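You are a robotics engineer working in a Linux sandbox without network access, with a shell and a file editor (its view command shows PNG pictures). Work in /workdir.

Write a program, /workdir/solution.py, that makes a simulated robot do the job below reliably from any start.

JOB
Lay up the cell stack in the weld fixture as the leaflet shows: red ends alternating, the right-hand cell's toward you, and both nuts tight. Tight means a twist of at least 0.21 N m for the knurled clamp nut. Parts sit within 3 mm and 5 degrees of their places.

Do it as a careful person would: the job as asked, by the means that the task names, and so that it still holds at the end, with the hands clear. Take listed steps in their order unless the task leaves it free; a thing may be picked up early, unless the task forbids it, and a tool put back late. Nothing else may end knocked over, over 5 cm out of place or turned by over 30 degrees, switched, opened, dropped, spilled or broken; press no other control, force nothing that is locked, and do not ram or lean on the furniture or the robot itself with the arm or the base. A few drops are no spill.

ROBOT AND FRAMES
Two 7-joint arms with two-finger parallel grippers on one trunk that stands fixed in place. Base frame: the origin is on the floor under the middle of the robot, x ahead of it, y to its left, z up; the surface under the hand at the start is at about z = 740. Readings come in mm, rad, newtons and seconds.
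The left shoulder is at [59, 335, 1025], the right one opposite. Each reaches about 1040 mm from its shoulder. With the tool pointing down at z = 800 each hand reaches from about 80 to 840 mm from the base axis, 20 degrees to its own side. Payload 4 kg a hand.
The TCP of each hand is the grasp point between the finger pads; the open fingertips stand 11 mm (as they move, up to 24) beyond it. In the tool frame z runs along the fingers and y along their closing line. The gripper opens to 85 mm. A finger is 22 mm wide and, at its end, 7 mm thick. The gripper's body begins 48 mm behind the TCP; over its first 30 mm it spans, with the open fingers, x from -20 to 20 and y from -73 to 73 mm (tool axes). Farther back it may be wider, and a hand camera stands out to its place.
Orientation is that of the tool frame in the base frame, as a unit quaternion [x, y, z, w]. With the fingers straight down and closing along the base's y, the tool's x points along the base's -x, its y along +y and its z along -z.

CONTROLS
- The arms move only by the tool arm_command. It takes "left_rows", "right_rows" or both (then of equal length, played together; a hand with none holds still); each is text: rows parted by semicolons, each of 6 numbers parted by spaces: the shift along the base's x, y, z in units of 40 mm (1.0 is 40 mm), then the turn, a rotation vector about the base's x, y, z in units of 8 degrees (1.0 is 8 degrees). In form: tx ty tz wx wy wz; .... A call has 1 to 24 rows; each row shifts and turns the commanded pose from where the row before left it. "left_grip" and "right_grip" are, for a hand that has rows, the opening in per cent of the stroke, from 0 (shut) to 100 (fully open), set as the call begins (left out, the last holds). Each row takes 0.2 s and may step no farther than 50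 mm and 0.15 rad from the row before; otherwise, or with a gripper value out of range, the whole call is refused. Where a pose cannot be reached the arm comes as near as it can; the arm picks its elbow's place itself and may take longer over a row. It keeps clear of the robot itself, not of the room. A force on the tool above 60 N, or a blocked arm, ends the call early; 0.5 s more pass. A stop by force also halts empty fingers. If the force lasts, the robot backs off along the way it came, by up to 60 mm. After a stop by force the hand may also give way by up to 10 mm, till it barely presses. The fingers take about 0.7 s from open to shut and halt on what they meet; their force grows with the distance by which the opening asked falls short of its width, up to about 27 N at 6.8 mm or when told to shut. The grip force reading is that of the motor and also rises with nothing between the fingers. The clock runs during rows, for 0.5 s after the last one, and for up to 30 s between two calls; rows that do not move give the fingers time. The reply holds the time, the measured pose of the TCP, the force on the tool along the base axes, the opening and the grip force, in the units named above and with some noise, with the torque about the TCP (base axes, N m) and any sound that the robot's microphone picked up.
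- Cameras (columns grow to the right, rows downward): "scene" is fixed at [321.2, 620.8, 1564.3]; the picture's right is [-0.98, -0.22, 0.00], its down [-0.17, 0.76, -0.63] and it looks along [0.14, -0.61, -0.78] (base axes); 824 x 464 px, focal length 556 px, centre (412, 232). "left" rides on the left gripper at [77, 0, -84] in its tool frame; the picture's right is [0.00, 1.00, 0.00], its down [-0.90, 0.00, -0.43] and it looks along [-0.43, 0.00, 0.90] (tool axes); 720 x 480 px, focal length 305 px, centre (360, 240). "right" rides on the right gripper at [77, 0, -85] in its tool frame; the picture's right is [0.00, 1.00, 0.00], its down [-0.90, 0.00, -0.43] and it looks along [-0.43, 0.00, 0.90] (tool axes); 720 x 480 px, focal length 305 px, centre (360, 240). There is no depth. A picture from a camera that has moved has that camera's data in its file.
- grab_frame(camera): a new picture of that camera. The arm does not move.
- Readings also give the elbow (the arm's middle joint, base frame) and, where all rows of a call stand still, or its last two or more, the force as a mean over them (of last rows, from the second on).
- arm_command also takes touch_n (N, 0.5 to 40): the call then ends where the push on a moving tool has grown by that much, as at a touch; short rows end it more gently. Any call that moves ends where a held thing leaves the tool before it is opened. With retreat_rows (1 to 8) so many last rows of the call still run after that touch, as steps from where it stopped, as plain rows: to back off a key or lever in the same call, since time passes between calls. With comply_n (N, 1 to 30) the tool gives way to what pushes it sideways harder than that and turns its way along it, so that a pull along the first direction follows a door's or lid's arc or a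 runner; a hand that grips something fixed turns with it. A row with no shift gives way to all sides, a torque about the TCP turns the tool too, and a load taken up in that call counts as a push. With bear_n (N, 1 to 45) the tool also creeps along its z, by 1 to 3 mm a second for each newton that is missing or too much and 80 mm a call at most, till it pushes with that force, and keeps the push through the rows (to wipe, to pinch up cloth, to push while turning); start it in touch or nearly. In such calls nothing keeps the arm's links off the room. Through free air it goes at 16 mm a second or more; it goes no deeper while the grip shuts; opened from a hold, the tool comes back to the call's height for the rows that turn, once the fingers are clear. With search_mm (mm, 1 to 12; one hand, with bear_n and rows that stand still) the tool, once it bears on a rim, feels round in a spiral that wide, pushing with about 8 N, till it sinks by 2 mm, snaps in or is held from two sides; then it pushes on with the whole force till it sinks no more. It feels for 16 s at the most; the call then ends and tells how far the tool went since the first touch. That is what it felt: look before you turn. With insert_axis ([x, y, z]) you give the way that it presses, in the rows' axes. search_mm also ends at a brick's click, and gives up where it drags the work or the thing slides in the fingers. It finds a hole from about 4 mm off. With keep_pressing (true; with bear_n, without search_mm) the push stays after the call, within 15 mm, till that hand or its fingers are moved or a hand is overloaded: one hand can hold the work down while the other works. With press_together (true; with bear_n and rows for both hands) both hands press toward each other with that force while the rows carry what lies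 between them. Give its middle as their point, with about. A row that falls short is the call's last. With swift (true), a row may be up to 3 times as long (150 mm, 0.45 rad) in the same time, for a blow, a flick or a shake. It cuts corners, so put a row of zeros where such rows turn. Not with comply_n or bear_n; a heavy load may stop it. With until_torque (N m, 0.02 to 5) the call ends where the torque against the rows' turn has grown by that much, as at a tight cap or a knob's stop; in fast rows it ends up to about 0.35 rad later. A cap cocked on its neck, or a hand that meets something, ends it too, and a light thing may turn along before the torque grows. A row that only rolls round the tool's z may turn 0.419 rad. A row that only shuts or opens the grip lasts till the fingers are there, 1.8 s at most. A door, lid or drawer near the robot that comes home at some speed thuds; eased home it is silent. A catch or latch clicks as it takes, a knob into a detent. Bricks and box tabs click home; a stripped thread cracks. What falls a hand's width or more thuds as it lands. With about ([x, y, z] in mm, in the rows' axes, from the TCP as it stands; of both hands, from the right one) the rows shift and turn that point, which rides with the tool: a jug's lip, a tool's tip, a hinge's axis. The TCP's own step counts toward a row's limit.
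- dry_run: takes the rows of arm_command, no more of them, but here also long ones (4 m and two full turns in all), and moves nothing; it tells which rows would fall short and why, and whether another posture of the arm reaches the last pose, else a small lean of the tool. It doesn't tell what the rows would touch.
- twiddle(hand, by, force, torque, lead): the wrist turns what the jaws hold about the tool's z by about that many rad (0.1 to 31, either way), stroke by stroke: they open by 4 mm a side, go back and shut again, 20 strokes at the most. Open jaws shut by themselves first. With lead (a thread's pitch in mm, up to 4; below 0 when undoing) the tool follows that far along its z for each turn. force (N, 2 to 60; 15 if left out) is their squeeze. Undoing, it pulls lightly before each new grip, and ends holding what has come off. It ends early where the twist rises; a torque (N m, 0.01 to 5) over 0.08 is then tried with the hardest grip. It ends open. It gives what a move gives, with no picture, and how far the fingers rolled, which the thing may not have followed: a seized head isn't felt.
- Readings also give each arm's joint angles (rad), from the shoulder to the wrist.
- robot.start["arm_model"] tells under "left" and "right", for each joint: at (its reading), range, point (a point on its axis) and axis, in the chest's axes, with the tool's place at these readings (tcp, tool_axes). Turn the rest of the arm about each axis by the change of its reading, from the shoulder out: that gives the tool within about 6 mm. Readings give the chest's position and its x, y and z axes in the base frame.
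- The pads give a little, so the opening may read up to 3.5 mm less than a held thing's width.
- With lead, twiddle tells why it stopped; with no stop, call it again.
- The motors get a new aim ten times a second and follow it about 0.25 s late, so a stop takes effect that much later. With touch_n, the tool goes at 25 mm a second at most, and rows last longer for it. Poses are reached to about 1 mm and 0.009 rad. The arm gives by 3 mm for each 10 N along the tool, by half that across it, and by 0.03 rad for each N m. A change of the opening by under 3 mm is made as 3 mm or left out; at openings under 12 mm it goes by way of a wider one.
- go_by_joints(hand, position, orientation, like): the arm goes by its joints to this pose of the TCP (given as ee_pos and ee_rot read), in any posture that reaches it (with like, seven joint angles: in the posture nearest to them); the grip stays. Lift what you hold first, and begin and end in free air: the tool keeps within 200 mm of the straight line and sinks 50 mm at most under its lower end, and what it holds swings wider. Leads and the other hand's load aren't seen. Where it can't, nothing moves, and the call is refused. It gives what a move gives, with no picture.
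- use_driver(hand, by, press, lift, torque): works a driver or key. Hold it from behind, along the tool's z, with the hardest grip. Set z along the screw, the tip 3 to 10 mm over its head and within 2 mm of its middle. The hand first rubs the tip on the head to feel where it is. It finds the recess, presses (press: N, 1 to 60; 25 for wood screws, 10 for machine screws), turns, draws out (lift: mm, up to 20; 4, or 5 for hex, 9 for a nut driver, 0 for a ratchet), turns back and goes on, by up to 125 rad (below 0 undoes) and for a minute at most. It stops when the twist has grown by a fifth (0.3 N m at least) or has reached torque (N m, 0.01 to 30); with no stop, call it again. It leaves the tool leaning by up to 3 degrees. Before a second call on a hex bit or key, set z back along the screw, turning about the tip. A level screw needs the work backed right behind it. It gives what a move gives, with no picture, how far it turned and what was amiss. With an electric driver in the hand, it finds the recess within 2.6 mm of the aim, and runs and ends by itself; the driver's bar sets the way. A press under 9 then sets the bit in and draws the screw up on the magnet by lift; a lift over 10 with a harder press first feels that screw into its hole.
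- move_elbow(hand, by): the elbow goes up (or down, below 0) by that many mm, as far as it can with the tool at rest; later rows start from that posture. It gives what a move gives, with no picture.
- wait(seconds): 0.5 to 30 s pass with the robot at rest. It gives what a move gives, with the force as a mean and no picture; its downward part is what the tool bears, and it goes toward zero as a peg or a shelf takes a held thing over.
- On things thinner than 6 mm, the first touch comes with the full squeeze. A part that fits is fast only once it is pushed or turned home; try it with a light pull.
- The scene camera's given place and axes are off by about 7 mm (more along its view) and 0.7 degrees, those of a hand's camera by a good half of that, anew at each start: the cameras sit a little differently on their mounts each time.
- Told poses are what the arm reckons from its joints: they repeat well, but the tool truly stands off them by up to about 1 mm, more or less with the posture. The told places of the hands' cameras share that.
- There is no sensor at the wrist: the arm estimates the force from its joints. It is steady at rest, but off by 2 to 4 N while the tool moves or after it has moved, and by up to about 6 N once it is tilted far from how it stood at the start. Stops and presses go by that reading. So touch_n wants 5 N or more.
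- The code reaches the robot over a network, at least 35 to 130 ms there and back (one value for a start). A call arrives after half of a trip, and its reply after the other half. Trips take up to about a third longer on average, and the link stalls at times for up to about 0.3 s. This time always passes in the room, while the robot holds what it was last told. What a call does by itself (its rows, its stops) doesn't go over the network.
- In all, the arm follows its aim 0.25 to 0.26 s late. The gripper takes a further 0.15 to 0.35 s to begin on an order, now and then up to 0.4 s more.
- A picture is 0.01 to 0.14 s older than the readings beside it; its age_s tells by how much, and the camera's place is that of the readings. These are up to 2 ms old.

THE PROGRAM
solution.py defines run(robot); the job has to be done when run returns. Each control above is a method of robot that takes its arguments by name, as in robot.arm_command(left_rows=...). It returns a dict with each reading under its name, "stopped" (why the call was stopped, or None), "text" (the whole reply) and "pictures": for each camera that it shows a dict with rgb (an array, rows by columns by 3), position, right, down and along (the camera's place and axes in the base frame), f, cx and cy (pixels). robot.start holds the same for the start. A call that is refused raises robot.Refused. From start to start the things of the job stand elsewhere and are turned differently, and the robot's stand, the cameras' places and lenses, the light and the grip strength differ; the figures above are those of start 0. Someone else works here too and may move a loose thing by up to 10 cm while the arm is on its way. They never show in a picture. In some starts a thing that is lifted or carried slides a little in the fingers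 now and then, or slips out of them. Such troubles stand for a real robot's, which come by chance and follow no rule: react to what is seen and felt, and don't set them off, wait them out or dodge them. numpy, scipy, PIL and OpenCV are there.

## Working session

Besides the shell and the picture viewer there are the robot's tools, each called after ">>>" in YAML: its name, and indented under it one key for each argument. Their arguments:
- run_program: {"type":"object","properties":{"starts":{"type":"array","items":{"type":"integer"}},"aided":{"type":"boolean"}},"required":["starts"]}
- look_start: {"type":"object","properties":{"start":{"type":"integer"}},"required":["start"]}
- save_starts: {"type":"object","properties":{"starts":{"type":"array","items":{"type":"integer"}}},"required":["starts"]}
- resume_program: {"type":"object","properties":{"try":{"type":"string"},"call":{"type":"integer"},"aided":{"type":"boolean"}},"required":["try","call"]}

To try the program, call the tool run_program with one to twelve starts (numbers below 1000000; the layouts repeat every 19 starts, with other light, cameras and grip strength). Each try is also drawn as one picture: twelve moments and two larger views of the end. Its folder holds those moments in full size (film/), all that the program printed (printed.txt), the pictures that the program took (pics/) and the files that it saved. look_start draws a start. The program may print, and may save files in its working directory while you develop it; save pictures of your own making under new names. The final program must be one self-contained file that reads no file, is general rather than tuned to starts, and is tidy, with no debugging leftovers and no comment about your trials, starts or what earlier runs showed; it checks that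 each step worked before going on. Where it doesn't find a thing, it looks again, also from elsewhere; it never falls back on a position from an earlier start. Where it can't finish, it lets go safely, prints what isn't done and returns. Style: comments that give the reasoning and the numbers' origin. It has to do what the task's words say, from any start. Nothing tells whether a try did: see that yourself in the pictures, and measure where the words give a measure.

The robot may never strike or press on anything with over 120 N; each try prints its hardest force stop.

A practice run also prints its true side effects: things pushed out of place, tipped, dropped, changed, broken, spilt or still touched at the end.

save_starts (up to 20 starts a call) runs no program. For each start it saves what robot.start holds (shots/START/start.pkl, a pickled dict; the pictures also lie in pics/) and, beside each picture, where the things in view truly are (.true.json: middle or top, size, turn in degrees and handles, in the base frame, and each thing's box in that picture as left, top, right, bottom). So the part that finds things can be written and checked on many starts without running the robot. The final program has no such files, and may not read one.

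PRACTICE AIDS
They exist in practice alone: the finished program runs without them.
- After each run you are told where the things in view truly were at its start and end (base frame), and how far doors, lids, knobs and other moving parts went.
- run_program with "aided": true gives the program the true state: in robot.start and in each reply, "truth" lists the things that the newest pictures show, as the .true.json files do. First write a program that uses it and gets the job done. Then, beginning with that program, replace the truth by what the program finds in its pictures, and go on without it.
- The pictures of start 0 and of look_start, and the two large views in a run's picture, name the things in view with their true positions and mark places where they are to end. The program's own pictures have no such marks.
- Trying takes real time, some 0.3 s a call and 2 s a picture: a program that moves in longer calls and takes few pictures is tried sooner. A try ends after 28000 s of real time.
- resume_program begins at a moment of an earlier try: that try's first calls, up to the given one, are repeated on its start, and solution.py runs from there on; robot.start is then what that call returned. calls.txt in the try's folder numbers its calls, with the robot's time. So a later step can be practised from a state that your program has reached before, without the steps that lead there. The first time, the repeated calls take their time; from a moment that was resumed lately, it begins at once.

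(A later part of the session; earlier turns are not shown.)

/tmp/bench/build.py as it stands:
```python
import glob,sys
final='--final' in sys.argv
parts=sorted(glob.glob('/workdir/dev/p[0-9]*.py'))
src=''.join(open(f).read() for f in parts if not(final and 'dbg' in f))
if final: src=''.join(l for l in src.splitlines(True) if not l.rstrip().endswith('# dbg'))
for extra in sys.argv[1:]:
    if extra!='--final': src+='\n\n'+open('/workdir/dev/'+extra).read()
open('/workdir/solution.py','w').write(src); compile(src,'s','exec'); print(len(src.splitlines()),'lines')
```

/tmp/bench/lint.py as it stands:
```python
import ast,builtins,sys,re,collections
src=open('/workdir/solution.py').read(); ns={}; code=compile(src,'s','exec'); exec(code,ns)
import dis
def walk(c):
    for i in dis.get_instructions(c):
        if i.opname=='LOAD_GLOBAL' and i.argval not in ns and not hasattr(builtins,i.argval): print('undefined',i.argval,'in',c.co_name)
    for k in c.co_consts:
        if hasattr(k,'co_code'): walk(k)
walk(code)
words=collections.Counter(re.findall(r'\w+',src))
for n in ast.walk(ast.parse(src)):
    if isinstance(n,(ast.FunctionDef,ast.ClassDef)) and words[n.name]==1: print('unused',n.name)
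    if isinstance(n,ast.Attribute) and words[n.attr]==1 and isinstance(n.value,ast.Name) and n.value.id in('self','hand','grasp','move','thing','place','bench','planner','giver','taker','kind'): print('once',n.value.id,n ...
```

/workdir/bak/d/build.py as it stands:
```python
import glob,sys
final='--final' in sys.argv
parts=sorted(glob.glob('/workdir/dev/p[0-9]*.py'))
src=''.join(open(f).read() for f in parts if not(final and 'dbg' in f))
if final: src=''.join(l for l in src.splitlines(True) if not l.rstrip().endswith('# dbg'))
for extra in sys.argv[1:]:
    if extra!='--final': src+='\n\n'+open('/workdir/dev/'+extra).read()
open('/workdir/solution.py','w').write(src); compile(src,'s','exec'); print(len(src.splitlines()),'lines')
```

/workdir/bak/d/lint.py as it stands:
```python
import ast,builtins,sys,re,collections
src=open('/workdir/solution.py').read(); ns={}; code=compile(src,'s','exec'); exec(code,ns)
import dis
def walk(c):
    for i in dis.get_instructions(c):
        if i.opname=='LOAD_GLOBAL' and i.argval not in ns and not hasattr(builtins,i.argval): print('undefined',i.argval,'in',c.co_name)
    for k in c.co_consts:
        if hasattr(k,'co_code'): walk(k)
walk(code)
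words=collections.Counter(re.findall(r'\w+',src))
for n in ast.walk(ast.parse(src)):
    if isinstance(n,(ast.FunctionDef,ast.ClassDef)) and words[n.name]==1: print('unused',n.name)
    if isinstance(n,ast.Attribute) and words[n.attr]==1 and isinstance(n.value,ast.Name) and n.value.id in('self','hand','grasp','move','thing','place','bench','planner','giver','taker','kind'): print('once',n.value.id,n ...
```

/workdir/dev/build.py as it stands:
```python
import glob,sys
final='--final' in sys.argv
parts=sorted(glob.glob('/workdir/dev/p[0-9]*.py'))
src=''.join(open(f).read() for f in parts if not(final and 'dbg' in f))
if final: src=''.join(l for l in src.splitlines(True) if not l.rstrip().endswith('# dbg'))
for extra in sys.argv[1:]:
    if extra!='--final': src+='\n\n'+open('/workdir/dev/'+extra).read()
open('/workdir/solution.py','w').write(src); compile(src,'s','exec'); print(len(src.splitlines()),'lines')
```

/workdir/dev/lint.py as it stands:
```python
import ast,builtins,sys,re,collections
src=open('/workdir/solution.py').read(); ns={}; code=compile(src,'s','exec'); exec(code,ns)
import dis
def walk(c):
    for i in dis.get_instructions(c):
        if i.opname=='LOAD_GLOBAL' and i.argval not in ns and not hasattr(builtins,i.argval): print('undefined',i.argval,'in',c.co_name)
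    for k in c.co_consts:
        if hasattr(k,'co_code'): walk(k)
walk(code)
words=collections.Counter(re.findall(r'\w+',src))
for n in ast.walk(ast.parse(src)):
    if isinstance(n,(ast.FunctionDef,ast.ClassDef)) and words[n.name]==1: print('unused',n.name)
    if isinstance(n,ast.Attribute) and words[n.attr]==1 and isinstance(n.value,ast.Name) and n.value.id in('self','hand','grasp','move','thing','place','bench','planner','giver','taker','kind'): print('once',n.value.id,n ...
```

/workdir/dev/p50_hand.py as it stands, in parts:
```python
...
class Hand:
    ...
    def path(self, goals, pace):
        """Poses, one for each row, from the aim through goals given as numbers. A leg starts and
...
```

```bash
cd /workdir/dev; python3 build.py; python3 lint.py; mkdir -p ../bak/l; cp p*.py ../bak/l/; python3 -c "print([(s,s%19) for s in (200,203,206,210,213,217)])"
```

```text
2707 lines
unused run
unused restore
unused __getattr__
[(200, 10), (203, 13), (206, 16), (210, 1), (213, 4), (217, 8)]
```

>>> run_program:
  starts: [200,203,206,210,213,218]

```text
start 200: the program ran to its end; ended at 1469 s after 661 calls; force stops 0; side effects: none; picture: runs/046_start200/film.png
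truly, at the start (base frame, mm): prismatic cell middle [556.0, 338.0, 792.0], turned -127.0 degrees; prismatic cell middle [582.0, 234.0, 793.0], turned -90.0 degrees; prismatic cell middle [582.0, 176.0, 793.0], turned -90.0 degrees; prismatic cell middle [582.0, 118.0, 793.0], turned -90.0 degrees; pressure plate middle [592.0, -245.0, 788.0], turned -90.0 degrees; pressure plate middle [592.0, -405.0, 788.0], turned -90.0 degrees; insulating separator middle [592.0, -284.0, 786.0], turned -90.0 degrees; insulating separator middle [592.0, -326.0, 786.0], turned -90.0 degrees; insulating separator middle [592.0, -364.0, 786.0], turned -90.0 degrees; busbar carrier middle [407.0, -334.0, 753.0], turned -94.0 degrees; bridge busbar middle [409.0, 332.0, 750.0], turned 128.0 degrees; bridge busbar middle [456.0, 231.0, 750.0], turned -58.0 degrees; bridge busbar middle [383.0, 102.0, 750.0], turned 43.0 degrees; black pole lug middle [390.0, 43.0, 751.0], turned -178.0 degrees; red pole lug middle [398.0, 210.0, 751.0], turned -64.0 degrees; knurled clamp nut middle [374.0, -63.0, 748.0], turned 156.0 degrees
truly, at the end (base frame, mm): prismatic cell middle [548.0, -19.0, 801.0], turned -90.0 degrees; prismatic cell middle [547.0, -80.0, 801.0], turned -90.0 degrees; prismatic cell middle [547.0, -111.0, 801.0], turned 90.0 degrees; prismatic cell middle [547.0, -50.0, 801.0], turned 90.0 degrees; pressure plate middle [547.0, -1.0, 796.0], turned -90.0 degrees; pressure plate middle [547.0, -128.0, 796.0], turned -90.0 degrees; insulating separator middle [547.0, -65.0, 794.0], turned -90.0 degrees; insulating separator middle [548.0, -35.0, 794.0], turned -90.0 degrees; insulating separator middle [548.0, -96.0, 794.0], turned -90.0 degrees; busbar carrier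 middle [547.0, -65.0, 858.0], turned -90.0 degrees; bridge busbar middle [492.0, -65.0, 859.0], turned 89.0 degrees; bridge busbar middle [602.0, -96.0, 859.0], turned -90.0 degrees; bridge busbar middle [602.0, -35.0, 859.0], turned 90.0 degrees; black pole lug middle [492.0, -20.0, 860.0], turned 91.0 degrees; red pole lug middle [492.0, -111.0, 860.0], turned -88.0 degrees; knurled clamp nut middle [547.0, 31.0, 862.0], turned 55.0 degrees
The stack is laid up and both nuts are tight.

start 203: the program ran to its end; ended at 1486 s after 660 calls; force stops 0; side effects: none; picture: runs/046_start203/film.png
truly, at the start (base frame, mm): prismatic cell middle [802.0, 251.0, 787.0], turned -119.0 degrees; prismatic cell middle [632.0, 234.0, 793.0], turned -90.0 degrees; prismatic cell middle [632.0, 176.0, 793.0], turned -90.0 degrees; prismatic cell middle [632.0, 118.0, 793.0], turned -90.0 degrees; pressure plate middle [642.0, -245.0, 788.0], turned -90.0 degrees; pressure plate middle [642.0, -405.0, 788.0], turned -90.0 degrees; insulating separator middle [642.0, -284.0, 786.0], turned -90.0 degrees; insulating separator middle [642.0, -326.0, 786.0], turned -90.0 degrees; insulating separator middle [642.0, -364.0, 786.0], turned -90.0 degrees; busbar carrier middle [412.0, -383.0, 753.0], turned 100.0 degrees; bridge busbar middle [458.0, 385.0, 750.0], turned -148.0 degrees; bridge busbar middle [490.0, 245.0, 750.0], turned 57.0 degrees; bridge busbar middle [383.0, -149.0, 750.0], turned 154.0 degrees; black pole lug middle [735.0, 22.0, 751.0], turned 18.0 degrees; red pole lug middle [441.0, -232.0, 751.0], turned 6.0 degrees; knurled clamp nut middle [401.0, 6.0, 748.0], turned -179.0 degrees
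truly, at the end (base frame, mm): prismatic cell middle [598.0, -19.0, 801.0], turned -90.0 degrees; prismatic cell middle [596.0, -80.0, 801.0], turned -90.0 degrees; prismatic cell middle [598.0, -50.0, 801.0], turned 89.0 degrees; prismatic cell middle [598.0, -111.0, 801.0], turned 90.0 degrees; pressure plate middle [597.0, -1.0, 796.0], turned -90.0 degrees; pressure plate middle [596.0, -128.0, 796.0], turned -90.0 degrees; insulating separator middle [598.0, -65.0, 794.0], turned -90.0 degrees; insulating separator middle [596.0, -34.0, 794.0], turned 90.0 degrees; insulating separator middle [596.0, -95.0, 794.0], turned -90.0 degrees; busbar carrier middle [597.0, -64.0, 858.0], turned -90.0 degrees; bridge busbar middle [541.0, -65.0, 859.0], turned -90.0 degrees; bridge busbar middle [652.0, -94.0, 859.0], turned 90.0 degrees; bridge busbar middle [651.0, -34.0, 859.0], turned 90.0 degrees; black pole lug middle [542.0, -18.0, 860.0], turned 91.0 degrees; red pole lug middle [542.0, -109.0, 860.0], turned 90.0 degrees; knurled clamp nut middle [597.0, 31.0, 862.0], turned 84.0 degrees
The stack is laid up and both nuts are tight.

start 206: the program ran to its end; ended at 1345 s after 609 calls; force stops 0; side effects: none; picture: runs/046_start206/film.png
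truly, at the start (base frame, mm): prismatic cell middle [582.0, 292.0, 793.0], turned -90.0 degrees; prismatic cell middle [582.0, 234.0, 793.0], turned -90.0 degrees; prismatic cell middle [582.0, 176.0, 793.0], turned -90.0 degrees; prismatic cell middle [582.0, 118.0, 793.0], turned -90.0 degrees; pressure plate middle [592.0, -245.0, 788.0], turned -90.0 degrees; pressure plate middle [592.0, -405.0, 788.0], turned -90.0 degrees; insulating separator middle [592.0, -284.0, 786.0], turned -90.0 degrees; insulating separator middle [592.0, -326.0, 786.0], turned -90.0 degrees; insulating separator middle [592.0, -364.0, 786.0], turned -90.0 degrees; busbar carrier middle [403.0, -344.0, 753.0], turned -92.0 degrees; bridge busbar middle [363.0, 132.0, 750.0], turned 75.0 degrees; bridge busbar middle [456.0, 318.0, 750.0], turned 104.0 degrees; black pole lug middle [707.0, -75.0, 751.0], turned 20.0 degrees; red pole lug middle [356.0, -153.0, 751.0], turned 103.0 degrees; knurled clamp nut middle [372.0, -29.0, 748.0], turned 78.0 degrees; knurled clamp nut middle [426.0, -166.0, 748.0], turned -152.0 degrees
truly, at the end (base frame, mm): prismatic cell middle [548.0, -20.0, 801.0], turned -90.0 degrees; prismatic cell middle [547.0, -80.0, 801.0], turned -90.0 degrees; prismatic cell middle [546.0, -111.0, 801.0], turned 90.0 degrees; prismatic cell middle [547.0, -50.0, 801.0], turned 90.0 degrees; pressure plate middle [546.0, -1.0, 796.0], turned -90.0 degrees; pressure plate middle [547.0, -128.0, 796.0], turned -90.0 degrees; insulating separator middle [548.0, -65.0, 794.0], turned -90.0 degrees; insulating separator middle [547.0, -35.0, 794.0], turned -90.0 degrees; insulating separator middle [547.0, -95.0, 794.0], turned -90.0 degrees; busbar carrier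 middle [547.0, -65.0, 858.0], turned -90.0 degrees; bridge busbar middle [492.0, -64.0, 859.0], turned 90.0 degrees; bridge busbar middle [602.0, -34.0, 859.0], turned 90.0 degrees; bridge busbar middle [603.0, -96.0, 859.0], turned 90.0 degrees; black pole lug middle [493.0, -19.0, 860.0], turned 89.0 degrees; red pole lug middle [492.0, -110.0, 860.0], turned 91.0 degrees; knurled clamp nut middle [547.0, 31.0, 862.0], turned -28.0 degrees
The stack is laid up and both nuts are tight.

start 210: the program ran to its end; ended at 1286 s after 577 calls; force stops 0; side effects: none; picture: runs/046_start210/film.png
truly, at the start (base frame, mm): prismatic cell middle [554.0, 355.0, 792.0], turned -24.0 degrees; prismatic cell middle [532.0, 234.0, 793.0], turned -90.0 degrees; prismatic cell middle [532.0, 176.0, 793.0], turned -90.0 degrees; prismatic cell middle [532.0, 118.0, 793.0], turned -90.0 degrees; pressure plate middle [542.0, -245.0, 788.0], turned -90.0 degrees; pressure plate middle [542.0, -405.0, 788.0], turned -90.0 degrees; insulating separator middle [542.0, -284.0, 786.0], turned -90.0 degrees; insulating separator middle [542.0, -326.0, 786.0], turned -90.0 degrees; insulating separator middle [542.0, -364.0, 786.0], turned -90.0 degrees; busbar carrier middle [354.0, -333.0, 753.0], turned -93.0 degrees; bridge busbar middle [373.0, 255.0, 750.0], turned 132.0 degrees; bridge busbar middle [349.0, 101.0, 750.0], turned 25.0 degrees; bridge busbar middle [362.0, 158.0, 750.0], turned 16.0 degrees; black pole lug middle [286.0, -5.0, 751.0], turned 89.0 degrees; red pole lug middle [284.0, 212.0, 751.0], turned 40.0 degrees; knurled clamp nut middle [315.0, -98.0, 748.0], turned 169.0 degrees
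truly, at the end (base frame, mm): prismatic cell middle [496.0, -20.0, 801.0], turned -90.0 degrees; prismatic cell middle [496.0, -80.0, 801.0], turned -90.0 degrees; prismatic cell middle [498.0, -111.0, 801.0], turned 90.0 degrees; prismatic cell middle [496.0, -50.0, 801.0], turned 90.0 degrees; pressure plate middle [497.0, -129.0, 796.0], turned -90.0 degrees; insulating separator middle [496.0, -65.0, 794.0], turned -90.0 degrees; insulating separator middle [498.0, -35.0, 794.0], turned -90.0 degrees; insulating separator middle [497.0, -95.0, 794.0], turned -90.0 degrees; busbar carrier middle [497.0, -64.0, 858.0], turned -90.0 degrees; bridge busbar middle [553.0, -94.0, 859.0], turned 90.0 degrees; bridge busbar middle [553.0, -34.0, 859.0], turned 90.0 degrees; bridge busbar middle [443.0, -64.0, 859.0], turned 90.0 degrees; black pole lug middle [443.0, -18.0, 860.0], turned 88.0 degrees; red pole lug middle [443.0, -109.0, 860.0], turned 90.0 degrees; knurled clamp nut middle [497.0, 31.0, 862.0], turned 71.0 degrees; hex key middle [522.0, 615.0, 796.0], turned 0.0 degrees
Trouble: the clamp nut is no longer where it was
The stack is laid up and both nuts are tight.

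start 213: the program ran to its end; ended at 1546 s after 718 calls; force stops 0; side effects: none; picture: runs/046_start213/film.png
truly, at the start (base frame, mm): prismatic cell middle [648.0, 380.0, 787.0], turned -139.0 degrees; prismatic cell middle [682.0, 184.0, 793.0], turned -90.0 degrees; prismatic cell middle [682.0, 126.0, 793.0], turned -90.0 degrees; prismatic cell middle [682.0, 68.0, 793.0], turned -90.0 degrees; pressure plate middle [692.0, -295.0, 788.0], turned -90.0 degrees; pressure plate middle [692.0, -455.0, 788.0], turned -90.0 degrees; insulating separator middle [692.0, -334.0, 786.0], turned -90.0 degrees; insulating separator middle [692.0, -376.0, 786.0], turned -90.0 degrees; insulating separator middle [692.0, -414.0, 786.0], turned -90.0 degrees; busbar carrier middle [502.0, -409.0, 753.0], turned -85.0 degrees; bridge busbar middle [547.0, 159.0, 750.0], turned -145.0 degrees; bridge busbar middle [525.0, 54.0, 750.0], turned -173.0 degrees; bridge busbar middle [455.0, 164.0, 750.0], turned 122.0 degrees; black pole lug middle [504.0, -24.0, 751.0], turned 51.0 degrees; red pole lug middle [441.0, -48.0, 751.0], turned -123.0 degrees; knurled clamp nut middle [472.0, -123.0, 748.0], turned 51.0 degrees
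truly, at the end (base frame, mm): prismatic cell middle [647.0, -99.0, 801.0], turned 90.0 degrees; prismatic cell middle [647.0, -161.0, 801.0], turned 90.0 degrees; prismatic cell middle [648.0, -69.0, 801.0], turned -90.0 degrees; prismatic cell middle [647.0, -130.0, 801.0], turned -90.0 degrees; pressure plate middle [647.0, -51.0, 796.0], turned -90.0 degrees; pressure plate middle [646.0, -178.0, 796.0], turned -90.0 degrees; insulating separator middle [647.0, -115.0, 794.0], turned -90.0 degrees; insulating separator middle [647.0, -84.0, 794.0], turned -90.0 degrees; insulating separator middle [648.0, -146.0, 794.0], turned -90.0 degrees; busbar carrier middle [646.0, -114.0, 858.0], turned -90.0 degrees; bridge busbar middle [591.0, -114.0, 859.0], turned -90.0 degrees; red pole lug middle [592.0, -159.0, 860.0], turned -90.0 degrees; knurled clamp nut middle [647.0, -211.0, 862.0], turned -4.0 degrees
The stack is laid up and both nuts are tight.

start 218: the program ran to its end; ended at 1763 s after 748 calls; force stops 0; side effects: none; picture: runs/046_start218/film.png
truly, at the start (base frame, mm): prismatic cell middle [665.0, 457.0, 753.0], turned 122.0 degrees; prismatic cell middle [632.0, 284.0, 793.0], turned -90.0 degrees; prismatic cell middle [632.0, 226.0, 793.0], turned -90.0 degrees; prismatic cell middle [675.0, 118.0, 787.0], turned -90.0 degrees; pressure plate middle [642.0, -195.0, 788.0], turned -90.0 degrees; pressure plate middle [642.0, -355.0, 788.0], turned -90.0 degrees; insulating separator middle [642.0, -234.0, 786.0], turned -90.0 degrees; insulating separator middle [642.0, -276.0, 786.0], turned -90.0 degrees; insulating separator middle [642.0, -314.0, 786.0], turned -90.0 degrees; busbar carrier middle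 [461.0, -317.0, 753.0], turned -93.0 degrees; bridge busbar middle [426.0, 340.0, 750.0], turned -16.0 degrees; bridge busbar middle [420.0, 119.0, 750.0], turned 86.0 degrees; bridge busbar middle [396.0, 4.0, 750.0], turned 94.0 degrees; black pole lug middle [438.0, 213.0, 751.0], turned 68.0 degrees; red pole lug middle [424.0, -150.0, 751.0], turned 91.0 degrees; knurled clamp nut middle [483.0, -58.0, 748.0], turned 60.0 degrees
truly, at the end (base frame, mm): prismatic cell middle [598.0, 31.0, 801.0], turned -90.0 degrees; prismatic cell middle [597.0, -60.0, 801.0], turned 90.0 degrees; prismatic cell middle [597.0, 0.0, 801.0], turned 89.0 degrees; prismatic cell middle [598.0, -30.0, 801.0], turned -90.0 degrees; pressure plate middle [596.0, 49.0, 796.0], turned -90.0 degrees; pressure plate middle [598.0, -78.0, 796.0], turned -90.0 degrees; insulating separator middle [597.0, -15.0, 794.0], turned -90.0 degrees; insulating separator middle [597.0, -46.0, 794.0], turned -90.0 degrees; insulating separator middle [597.0, 15.0, 794.0], turned -90.0 degrees; busbar carrier middle [597.0, -15.0, 858.0], turned -91.0 degrees; bridge busbar middle [542.0, -15.0, 859.0], turned -91.0 degrees; bridge busbar middle [653.0, 15.0, 859.0], turned 89.0 degrees; bridge busbar middle [652.0, -46.0, 859.0], turned 90.0 degrees; black pole lug middle [543.0, 30.0, 860.0], turned 89.0 degrees; red pole lug middle [542.0, -60.0, 860.0], turned 89.0 degrees; knurled clamp nut middle [597.0, -111.0, 862.0], turned 54.0 degrees
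Trouble: the cell had to be pushed from where it lay
The stack is laid up and both nuts are tight.
```

View /workdir/runs/046_start213/film.png

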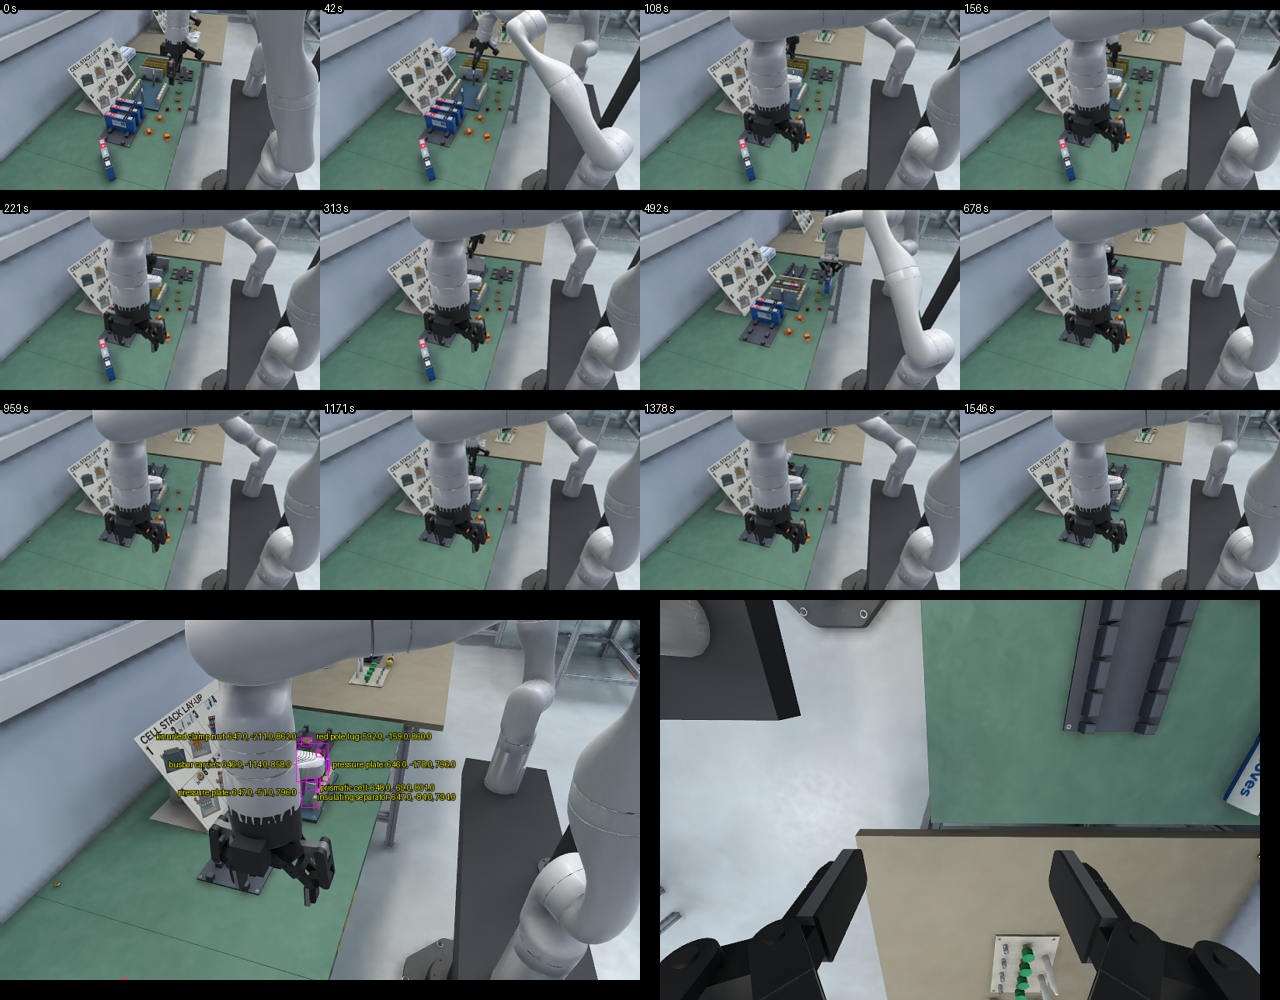

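```bash
cd /workdir/runs; ls 046_start213 046_start213/film; for d in 046_*; do echo "== $d"; grep -c CAUGHT $d/log.txt; grep "TROUBLE\|UNTWIST\|SHORT\|SHOVE\|RESCUE\|ADOPT\|STAGE" $d/log.txt | cut -c1-110; grep "twiddle\|wrung" $d/log.txt | awk '{printf "%s:%s:%s ", substr($3,1,1),$4,substr($5,1,4)}' | cut -c1-420; echo; done
```

```text
046_start213:
calls.txt
film
film.png
fits.pkl
log.txt
notes.pkl
pics
printed.txt
snaps.pkl
solution.py
tape.pkl

046_start213/film:
00_0s.png
01_42s.png
02_108s.png
03_156s.png
04_221s.png
05_313s.png
06_492s.png
07_678s.png
08_959s.png
09_1171s.png
10_1378s.png
11_1546s.png
== 046_start200
1
t:0.3:16.0 t:0.3:12.5 !:twiddle:the t:0.3:10.5 !:twiddle:the t:0.3:0.01 t:0.45:1.50 w:21.8:-40. w:21.8:-39. w:21.5:-38. w:22.2:-36. w:21.8:-35. w:22.1:-34. w:21.8:-33. w:21.6:-32. w:21.3:-31. w:21.5:-30. t:0.3:17.2 t:0.3:12.5 !:twiddle:the t:0.3:6.40 !:twiddle:the t:0.3:0.01 t:0.45:1.50 w:21.8:-28. w:21.1:-27. w:21.7:-26. w:21.6:-24. w:22.2:-24. w:21.4:-22. w:22.2:-21. w:22.1:-20. w:21.4:-19. w:21.6:-18. 

== 046_start203
0
[37 68s] STAGE black pole lug   left cost 2.2 place side [  0   0  22   0   0 -90] w 16 depth 14.7 lean 12 (73
t:0.3:15.7 t:0.3:12.9 !:twiddle:the t:0.3:10.5 !:twiddle:the t:0.3:0.03 t:0.45:1.50 w:22.8:-32. w:22.5:-31. w:22.6:-31. w:22.8:-30. w:22.9:-29. w:22.6:-28. w:22.3:-28. w:22.7:-28. w:23.0:-28. w:22.9:-28. t:0.3:17.2 t:0.3:15.5 !:twiddle:it t:0.3:3.26 !:twiddle:the t:0.3:0.03 !:twiddle:the t:0.3:0.03 t:0.45:1.50 w:22.8:-20. w:22.9:-19. w:22.6:-18. w:22.4:-17. w:22.9:-15. w:22.8:-14. w:22.7:-13. w:22.5:-12. w:22.4:-11. 

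== 046_start206
0
t:0.3:16.0 t:0.3:12.5 !:twiddle:the t:0.3:10.5 !:twiddle:the t:0.3:0.03 t:0.45:1.50 w:28.2:-40. w:27.4:-39. w:27.3:-38. w:28.4:-36. w:27.6:-35. w:27.6:-35. w:27.7:-33. w:28.0:-32. w:27.9:-31. w:27.8:-30. t:0.3:15.7 t:0.3:12.5 !:twiddle:it t:0.3:7.74 !:twiddle:the t:0.3:0.03 !:twiddle:the t:0.3:0.14 !:twiddle:the t:0.45:0.01 

== 046_start210
0
[321 552s] TROUBLE the clamp nut is no longer where it was
t:0.3:15.5 t:0.3:12.5 !:twiddle:the t:0.3:10.9 !:twiddle:the t:0.3:0.03 t:0.45:1.50 w:33.0:-4.0 t:0.3:14.4 t:0.3:12.9 !:twiddle:the t:0.3:9.65 !:twiddle:the t:0.3:0.03 !:twiddle:the t:0.45:0.29 

== 046_start213
4
[266 451s] STAGE cell   left cost 1.2 place side [ 0  0 91  0  0  0] w 26 depth 14.0 lean 12 (682.67 183.95 74
t:0.3:16.0 t:0.3:12.5 !:twiddle:the t:0.3:10.5 !:twiddle:the t:0.3:0.03 t:0.45:1.50 w:26.5:-25. w:26.7:-24. w:26.6:-23. w:26.6:-23. w:26.6:-23. w:26.6:-23. w:26.9:-23. w:26.9:-23. w:27.1:-22. w:26.6:-22. t:0.3:16.7 t:0.3:15.5 !:twiddle:it t:0.3:3.7 !:twiddle:the t:0.3:0.29 !:twiddle:the t:0.3:0.03 t:0.45:1.50 w:26.7:-14. w:27.1:-13. w:26.7:-12. w:27.1:-11. w:26.7:-9.6 w:26.5:-8.8 w:27.0:-8.0 w:26.6:-6.8 w:26.5:-5.9 w

== 046_start218
1
[292 560s] SHOVE cell left 4.1 45 0 [761.07 457.31 766.47  -0.   -20.   180.  ] [554.07 457.31 766.47  -0.   -
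[301 621s] TROUBLE the cell had to be pushed from where it lay
[311 642s] STAGE cell RESCUE  left cost 4.4 raise side [-55   0  94   0   0 -90] w 20 depth 2.2 lean 75 (453.5
[483 1174s] STAGE clamp nut   right cost 2.7 place side [ 0  0 16  0  0  0] w 30 depth 11.5 lean 12 (483.98 -5
t:0.3:15.7 t:0.3:12.5 !:twiddle:the t:0.3:11.4 !:twiddle:the t:0.3:2.04 t:0.45:1.50 w:20.8:57.2 w:20.6:56.2 w:20.9:55.1 w:20.6:54.2 w:20.9:52.8 w:20.5:52.0 w:20.8:51.2 w:21.2:51.3 w:20.8:50.9 w:20.6:51.2 t:0.3:16.4 t:0.3:12.5 !:twiddle:the t:0.3:7.29 !:twiddle:the t:0.3:0.29 t:0.45:1.50 w:20.5:-26. w:21.0:-24. w:20.9:-23. w:21.0:-22. w:20.4:-21. w:21.0:-20. w:20.8:-19. w:20.4:-18. w:20.2:-17. w:20.7:-15. 
```

```bash
cd /workdir/dev; grep -h "twiddle:.* it\|twiddle: it" ../runs/046_*/log.txt | head -2 | cut -c1-200; cat > last.py <<'E'
# last hand picture of each run, side by side
import sys,glob,os,cv2,numpy as np
ims=[]
for run in sys.argv[1:]:
    F=sorted(glob.glob(f'/workdir/runs/{run}/pics/*.png'),key=lambda f:int(os.path.basename(f).split('_')[0]))
    im=cv2.imread(F[-5])[:400,90:630]; im=cv2.convertScaleAbs(im,alpha=min(2.0,110/im.mean()))
    cv2.putText(im,run,(5,18),0,0.55,(0,255,255),2); ims.append(im)
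while len(ims)%3: ims.append(ims[0]*0)
cv2.imwrite('/workdir/v/m.png',np.vstack([np.hstack(ims[i:i+3]) for i in range(0,len(ims),3)]))
E
python3 last.py 046_start{200,203,206,210,213,218}
```

```text
(no output)
```

View /workdir/v/m.png

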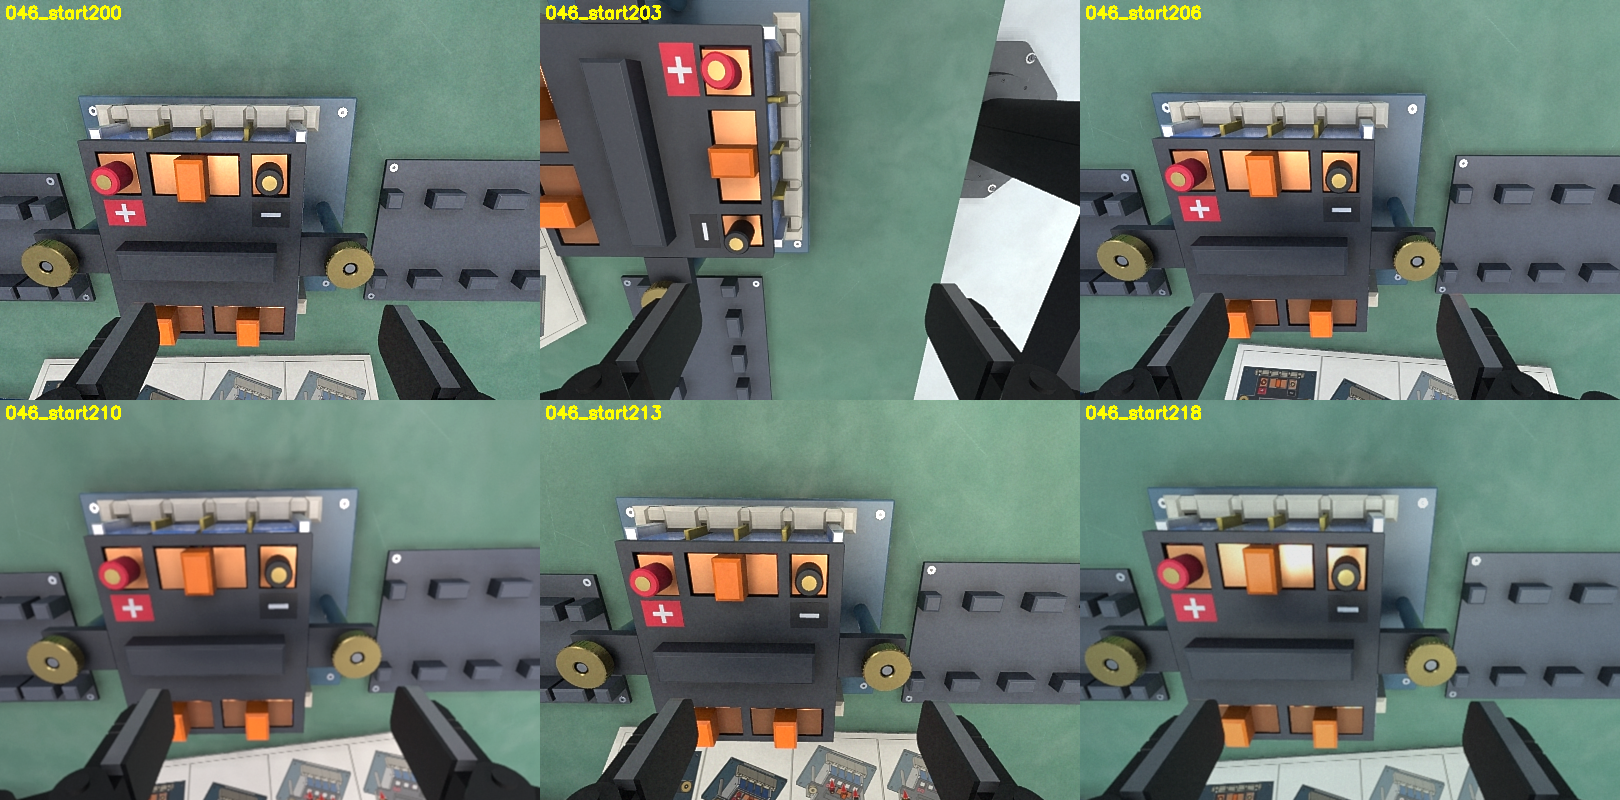

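```bash
cd /workdir/dev; grep -h "twiddle" ../runs/046_*/log.txt | grep " it " | head -3 | cut -c1-220; python3 build.py --final; cp ../solution.py /tmp/final.py; wc /tmp/final.py; grep -n "^# -----" /tmp/final.py; sed -n 1,330p /tmp/final.py
```

```text
[446 1152s]    !! twiddle it turns too hard, or the strokes slip, at about 0.24 N m []
[446 1152s]   twiddle 0.3 3.264 it turns too hard, or the strokes slip, at about 0.24 N m [ 594.54 -159.22  883.01   -0.04   -0.22 -202.49]
[435 1074s]    !! twiddle it turns too hard, or the strokes slip, at about 0.29 N m []
2577 lines
  2577  18215 137652 /tmp/final.py
15:# ---------------------------------------------------------------- poses (4 x 4, mm)
76:# ---------------------------------------------------------------- shapes and edge fitting
284:# ---------------------------------------------------------------- the things of the job
564:# ---------------------------------------------------------------- pictures
716:# ---------------------------------------------------------------- the arms
959:# ---------------------------------------------------------------- what is where
1271:# ---------------------------------------------------------------- finding a thing that has fallen
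1455:# ---------------------------------------------------------------- the leaflet's steps
1499:# ---------------------------------------------------------------- ways to hold a thing
1709:# ---------------------------------------------------------------- ways to move a thing
1980:# ---------------------------------------------------------------- the job
import collections
import contextlib
import copy
import functools
import itertools
import math

import cv2
import numpy as np
from scipy.spatial.transform import Rotation

X, Y, Z = np.eye(3)


# ---------------------------------------------------------------- poses (4 x 4, mm)

def pose(at=(0, 0, 0), yaw=0.0, pitch=0.0, roll=0.0):
    """A pose from a place and angles in degrees about z, then the new y, then the new x."""
    T = np.eye(4)
    T[:3, :3] = Rotation.from_euler('ZYX', [yaw, pitch, roll], degrees=True).as_matrix()
    T[:3, 3] = at
    return T


def nudge(six):
    """A small pose from a shift (mm) and a rotation vector (degrees)."""
    T = np.eye(4)
    T[:3, :3] = cv2.Rodrigues(np.radians(np.array(six[3:6], float)))[0]
    T[:3, 3] = six[:3]
    return T


def inv(T):
    out = np.eye(4)
    out[:3, :3] = T[:3, :3].T
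    out[:3, 3] = -T[:3, :3].T @ T[:3, 3]
    return out


def carry(T, points):
    return np.asarray(points, float) @ T[:3, :3].T + T[:3, 3]


def shifted(T, by):
    """The pose moved along the base axes."""
    out = T.copy()
    out[:3, 3] += by
    return out


def turn_of(T):
    """The rotation vector of a pose, in degrees."""
    return Rotation.from_matrix(T[:3, :3]).as_rotvec(degrees=True)


def yaw_of(T):
    return math.degrees(math.atan2(-T[0, 1], T[1, 1]))


def tilt_of(T):
    return math.degrees(math.acos(np.clip(T[2, 2], -1, 1)))


def wrap(angle, period=360.0):
    return (angle + period / 2) % period - period / 2


def norm(v):
    return float(np.linalg.norm(v))


def unit(v):
    return np.asarray(v, float) / norm(v)


# ---------------------------------------------------------------- shapes and edge fitting

class Shape:
    """The edges of a thing that show in pictures, and the solids that hide things behind it."""

    def __init__(self, step=3.0):
        self.step = step
        self.bevel = 0.2                    # how far (mm) an edge may seem to be off, as it is rounded
        self.rows = np.zeros((0, 4, 3))     # point, tangent, normals of the two faces
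        self.lines = np.zeros(0, int)       # the number of the edge that each row is on
        self.boxes = []                     # (low corner, high corner)
        self.rods = []                      # upright: (x, y, radius, z0, z1, outline shows)

    def _add(self, points, tangents, face_a, face_b):
        parts = np.broadcast_arrays(points, tangents, face_a, face_b)
        self.lines = np.r_[self.lines, np.full(len(points), len(self.rows))]
        self.rows = np.concatenate([self.rows, np.stack(parts, 1)])

    def edge(self, a, b, face_a, face_b):
        a, b = np.array(a, float), np.array(b, float)
        count = max(3, round(norm(b - a) / self.step))
        along = (np.arange(count)[:, None] + 1) / (count + 1)
        self._add(a + along * (b - a), unit(b - a), face_a, face_b)

    def frame(self, x, y, z, half_x, half_y, face=Z):
        """The outline of a level rectangle that is seen from one side only."""
        for s in (-1, 1):
            self.edge((x - half_x, y + s * half_y, z), (x + half_x, y + s * half_y, z), face, face)
            self.edge((x + s * half_x, y - half_y, z), (x + s * half_x, y + half_y, z), face, face)

    def ring(self, x, y, z, radius, face=Z):
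        a = np.linspace(0, 2 * np.pi, max(12, round(6.3 * radius / self.step)), endpoint=False)
        out = np.stack([np.cos(a), np.sin(a), 0 * a], 1)
        for arc in np.array_split(out, 4):
            self._add(np.array([x, y, z]) + radius * arc, np.cross(Z, arc), face, face)

    def solid(self, low, high):
        self.boxes.append((np.minimum(low, high).astype(float), np.maximum(low, high).astype(float)))

    def block(self, low, high):
        """A solid box with its twelve edges."""
        self.solid(low, high)
        ends, axes = np.array(self.boxes[-1]), np.eye(3)
        for i, j, k in ((0, 1, 2), (1, 2, 0), (2, 0, 1)):
            for sj, sk in itertools.product((0, 1), repeat=2):
                a, b = ends.copy()
                a[j] = b[j] = ends[sj, j]
                a[k] = b[k] = ends[sk, k]
                self.edge(a, b, axes[j] * (2 * sj - 1), axes[k] * (2 * sk - 1))

    def rod(self, x, y, radius, z0, z1, outline=True):
        self.rods.append((x, y, radius, z0, z1, outline))

    def facing(self, eye):
        """Points, tangents and numbers of the edges that face an eye, all in the shape's frame."""
        points, tangents, face_a, face_b = self.rows.transpose(1, 0, 2)
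        to_eye = eye - points
        keep = ((to_eye * face_a).sum(1) > 0) | ((to_eye * face_b).sum(1) > 0)
        points, tangents, lines = [points[keep]], [tangents[keep]], [self.lines[keep]]
        for x, y, radius, z0, z1, outline in self.rods:
            far = math.hypot(eye[0] - x, eye[1] - y)
            if outline and far > 2 * radius:
                z = np.arange(z0 + 2, z1 - 1, self.step)
                for side in (-1, 1):
                    a = math.atan2(eye[1] - y, eye[0] - x) + side * math.acos(radius / far)
                    points.append(np.c_[x + radius * math.cos(a) + 0 * z, y + radius * math.sin(a) + 0 * z, z])
                    tangents.append(np.tile(Z, (len(z), 1)))
                    lines.append(np.full(len(z), len(self.rows) + len(lines)))
        return np.concatenate(points), np.concatenate(tangents), np.concatenate(lines)

    def meets(self, eye, ray, grow):
        """After how many of its lengths each ray from the eye meets the solids, grown by so many mm."""
        ray = np.where(np.abs(ray) < 1e-9, 1e-9, ray)
        spans = []
        for low, high in self.boxes:
            a, b = (low - grow - eye) / ray, (high + grow - eye) / ray
            spans.append((np.minimum(a, b).max(1), np.maximum(a, b).min(1)))
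        for x, y, radius, z0, z1, _ in self.rods:
            off, flat = eye[:2] - (x, y), (ray[:, :2] ** 2).sum(1)
            mid = -(ray[:, :2] @ off) / flat
            half = np.sqrt(np.maximum(mid ** 2 - (off @ off - (radius + grow) ** 2) / flat, 0))
            a, b = (z0 - grow - eye[2]) / ray[:, 2], (z1 + grow - eye[2]) / ray[:, 2]
            spans.append((np.maximum(mid - half, np.minimum(a, b)), np.minimum(mid + half, np.maximum(a, b))))
        hits = [np.where(np.maximum(start, 0) < end, start, np.inf) for start, end in spans]
        return np.min(hits + [np.full(len(ray), np.inf)], 0)

    def hides(self, eye, points, grow):
        """Which points lie behind the solids, seen from the eye."""
        ray = points - eye
        return self.meets(eye, ray, grow) < 1 - (1.0 + 2 * max(grow, 0)) / np.linalg.norm(ray, axis=1)


def solids(placed):
    """The solids of some (shape, pose) pairs as boxes: middles, axes (as rows), half sizes."""
    boxes = [(T, np.array(low), np.array(high)) for shape, T in placed for low, high in shape.boxes
             + [((x - r, y - r, z0), (x + r, y + r, z1)) for x, y, r, z0, z1, _ in shape.rods]]
    return (np.array([carry(T, (low + high) / 2) for T, low, high in boxes]),
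            np.array([T[:3, :3].T for T, _, _ in boxes]),
            np.array([(high - low) / 2 for _, low, high in boxes]))


def moved(boxes, T):
    return carry(T, boxes[0]), boxes[1] @ T[:3, :3].T, boxes[2]


def bounds(boxes):
    """The low and high corners of the upright box round each of the boxes."""
    half = (np.abs(boxes[1]) * boxes[2][..., None]).sum(1)
    return boxes[0] - half, boxes[0] + half


def gaps(a, b, enough):
    """The least distance from each of some boxes to some others (below 0: they overlap), by the
    15 axes along which a pair of boxes can be apart. It may come out short, never long."""
    (low_a, high_a), (low_b, high_b) = bounds(a), bounds(b)
    i, j = np.nonzero(np.maximum(low_a[:, None] - high_b, low_b - high_a[:, None]).max(2) < enough)
    across = np.cross(a[1][i, :, None], b[1][j, None]).reshape(-1, 9, 3)
    axes = np.concatenate([a[1][i], b[1][j], across / (np.linalg.norm(across, axis=2, keepdims=True) + 1e-9)], 1)
    apart = np.abs(axes @ (b[0][j] - a[0][i])[..., None])[..., 0]
    for boxes, k in ((a, i), (b, j)):
        apart -= (np.abs(axes @ boxes[1][k].transpose(0, 2, 1)) * boxes[2][k, None]).sum(2)
    least = np.full(len(low_a), float(enough))
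    np.minimum.at(least, i, apart.max(1))
    return least


def gap(a, b, enough=40.0):
    return gaps(a, b, enough).min()


class Edges:
    """The edges in one picture that may belong to a shape: the three strongest steps of
    colour on a short line across each of its visible edge points."""

    def __init__(self, view, shape, T, reach, others=()):
        eye = view.camera[:3, 3]
        local_eye = carry(inv(T), eye)
        points, tangents, lines = shape.facing(local_eye)
        world = carry(T, points)
        keep = view.shows(world, 3) & ~shape.hides(local_eye, points, -0.3)
        for other, where in others:
            back = inv(where)
            keep[keep] = ~other.hides(carry(back, eye), carry(back, world[keep]), 0.8)
        world, self.points = world[keep], points[keep]
        # The points of one edge share an error: 0.3 px of blur, and that of its bevel.
        shared = 0.3 ** 2 + (shape.bevel * view.f / np.linalg.norm(world - eye, axis=1)) ** 2
        self.weights = 1 / (0.7 ** 2 + shared * np.bincount(lines[keep])[lines[keep]])
        start = view.project(world)
        along = view.project(world + 0.5 * tangents[keep] @ T[:3, :3].T) - start
        along /= np.maximum(np.linalg.norm(along, axis=1, keepdims=True), 1e-9)
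        self.normals = along[:, ::-1] * (1, -1)
        self.found = self.strength = np.zeros((0, 3))
        if not len(start):
            return
        # Half-pixel steps across the edge, averaged over 3 px along it against the grain.
        across = np.arange(-reach - 1.5, reach + 1.6, 0.5)
        line = start[:, None] + across[:, None] * self.normals[:, None]
        profile = sum(view.sample(line + s * along[:, None]) for s in (-1.2, 0, 1.2)) / 3
        slope = np.linalg.norm(profile[:, 2:] - profile[:, :-2], axis=2)
        left, mid, right = slope[:, :-2], slope[:, 1:-1], slope[:, 2:]
        peaks = np.where((mid >= left) & (mid > right), mid, 0)
        place = across[2:-2] + 0.25 * (left - right) / np.minimum(left - 2 * mid + right, -1e-6)
        best = np.argsort(-peaks, axis=1)[:, :3]
        peaks = np.take_along_axis(peaks, best, 1)
        # A sharpened picture rings beside each edge, so weak steps next to strong ones count little.
        self.strength = peaks ** 2 / (peaks ** 2 + 8 ** 2 + (0.4 * peaks[:, :1]) ** 2)
        self.found = np.take_along_axis(place, best, 1) + (start * self.normals).sum(1)[:, None]

    def across(self, view, T):
        return (view.project(carry(T, self.points)) * self.normals).sum(1)

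    def met(self, view, T):
        """How well each edge point lies on a step in the picture, from 0 to 1."""
        miss = self.found - self.across(view, T)[:, None]
        return (self.strength * np.exp(-0.5 * (miss / 0.8) ** 2)).max(1, initial=0)


def fit(scene, spread, reaches, start=None):
    """Finds the numbers x for which scene(x), a list of (view, shape, pose, what may hide it),
    lies on the pictures' edges. spread tells how far each number may be from 0, and reaches how
    many pixels are searched in each round. Gives x and, for each entry, how well each of its
    visible edge points is met (0 to 1)."""
    spread = np.array(spread, float)
    x = np.zeros(len(spread)) if start is None else np.array(start, float)
    for reach in reaches:
        edges = [Edges(view, shape, T, reach, others) for view, shape, T, others in scene(x)]

        def across(numbers):
            return np.concatenate([e.across(view, T) for e, (view, _, T, _) in zip(edges, scene(numbers))])

        found = np.concatenate([e.found for e in edges])
        strength = np.concatenate([e.strength for e in edges])
        weights = np.concatenate([e.weights for e in edges])
        base = across(x)
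        slopes = np.stack([(across(x + d) - base) / 0.01 for d in 0.01 * np.eye(len(x))], 1)
        step = np.zeros(len(x))
        # Each point is drawn to the steps near it; "near" narrows as the fit closes in.
        for width in np.geomspace(0.6 * reach, max(0.6, 0.2 * reach), 8):
            miss = found - (base + slopes @ step)[:, None]
            like = strength * np.exp(-0.5 * (miss / width) ** 2)
            share = like / (like.sum(1, keepdims=True) + 0.15)
            weight, pull = share.sum(1) * weights, (share * miss).sum(1) * weights
            step += np.linalg.solve(slopes.T @ (slopes * weight[:, None]) + np.diag(spread ** -2),
                                    slopes.T @ pull - (x + step) / spread ** 2)
        x = x + step
    return x, [e.met(view, T) for e, (view, _, T, _) in zip(edges, scene(x))]


# ---------------------------------------------------------------- the things of the job
# Sizes in mm, measured by fitting these shapes to close pictures. Each thing's frame is under
# the middle of its foot; in the finished stack its axes are the fixture's (x away from the
# robot, y to the left), or those turned by half a turn.

class Kind(Shape):
    """A sort of thing: its shape, and the patches of colour by which it is first spotted."""

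    def __init__(self, name, count, height, period, step, colours):
        super().__init__(step)
        self.name, self.count, self.height, self.colours = name, count, height, colours
        self.period = period        # the turn (degrees) after which it looks the same; 0: round
        self.mass = 0.0             # kg, where it matters
        self.patches = []           # (colour, points); the search starts from the very first point
        self.skin = []              # (colour, point, normal) on all sides, to find it when it has fallen
        self.zones = {}             # for a colour that it has only in one part, the corners of a box round that
        self.rests = [(0, 0)]       # the pitches and rolls, either way, at which it lies still on the mat

    def paint(self, colour, xs, ys, z):
        self.patches.append((colour, np.array([(x, y, z) for x in xs for y in ys], float)))
        if colour in self.colours:
            self.skin += [(colour, point, Z) for point in self.patches[-1][1]]

    def paint_ring(self, colour, half_x, half_y, z):
        a = np.radians(np.arange(15, 360, 30))
        self.patches.append((colour, np.c_[half_x * np.cos(a), half_y * np.sin(a), z + 0 * a]))

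    def coat(self, colour, low, high, faces):
        """Skin along the rims of some of a box's faces, which are given by their normals."""
        low, high = np.array(low, float), np.array(high, float)
        for face in faces:
            lines = [[(a, b)[int(n > 0)]] if n else np.linspace(a + 2, b - 2, 2 + int((b - a) / 22))
                     for a, b, n in zip(low, high, face)]
            self.skin += [(colour, point, face) for point in np.array(list(itertools.product(*lines)))
                          if (np.minimum(point - low, high - point) < 2.1).sum() > 1]

    def coat_rod(self, colour, radius, z0, z1):
        for out in (pose(yaw=yaw)[:3, 0] for yaw in range(0, 360, 36)):
            self.skin += [(colour, radius * out + z * Z, out) for z in (z0 + 2, z1 - 2)]

    def coat_disc(self, colour, radius, z, face):
        self.skin += [(colour, radius * pose(yaw=yaw)[:3, 0] + z * Z, face) for yaw in range(0, 360, 36)]


PITCH = 30.33           # of the cells and the separators' slots
PLATE_Y = 63.4          # the pressure plates' slots
STUD_Y = 96.0
```

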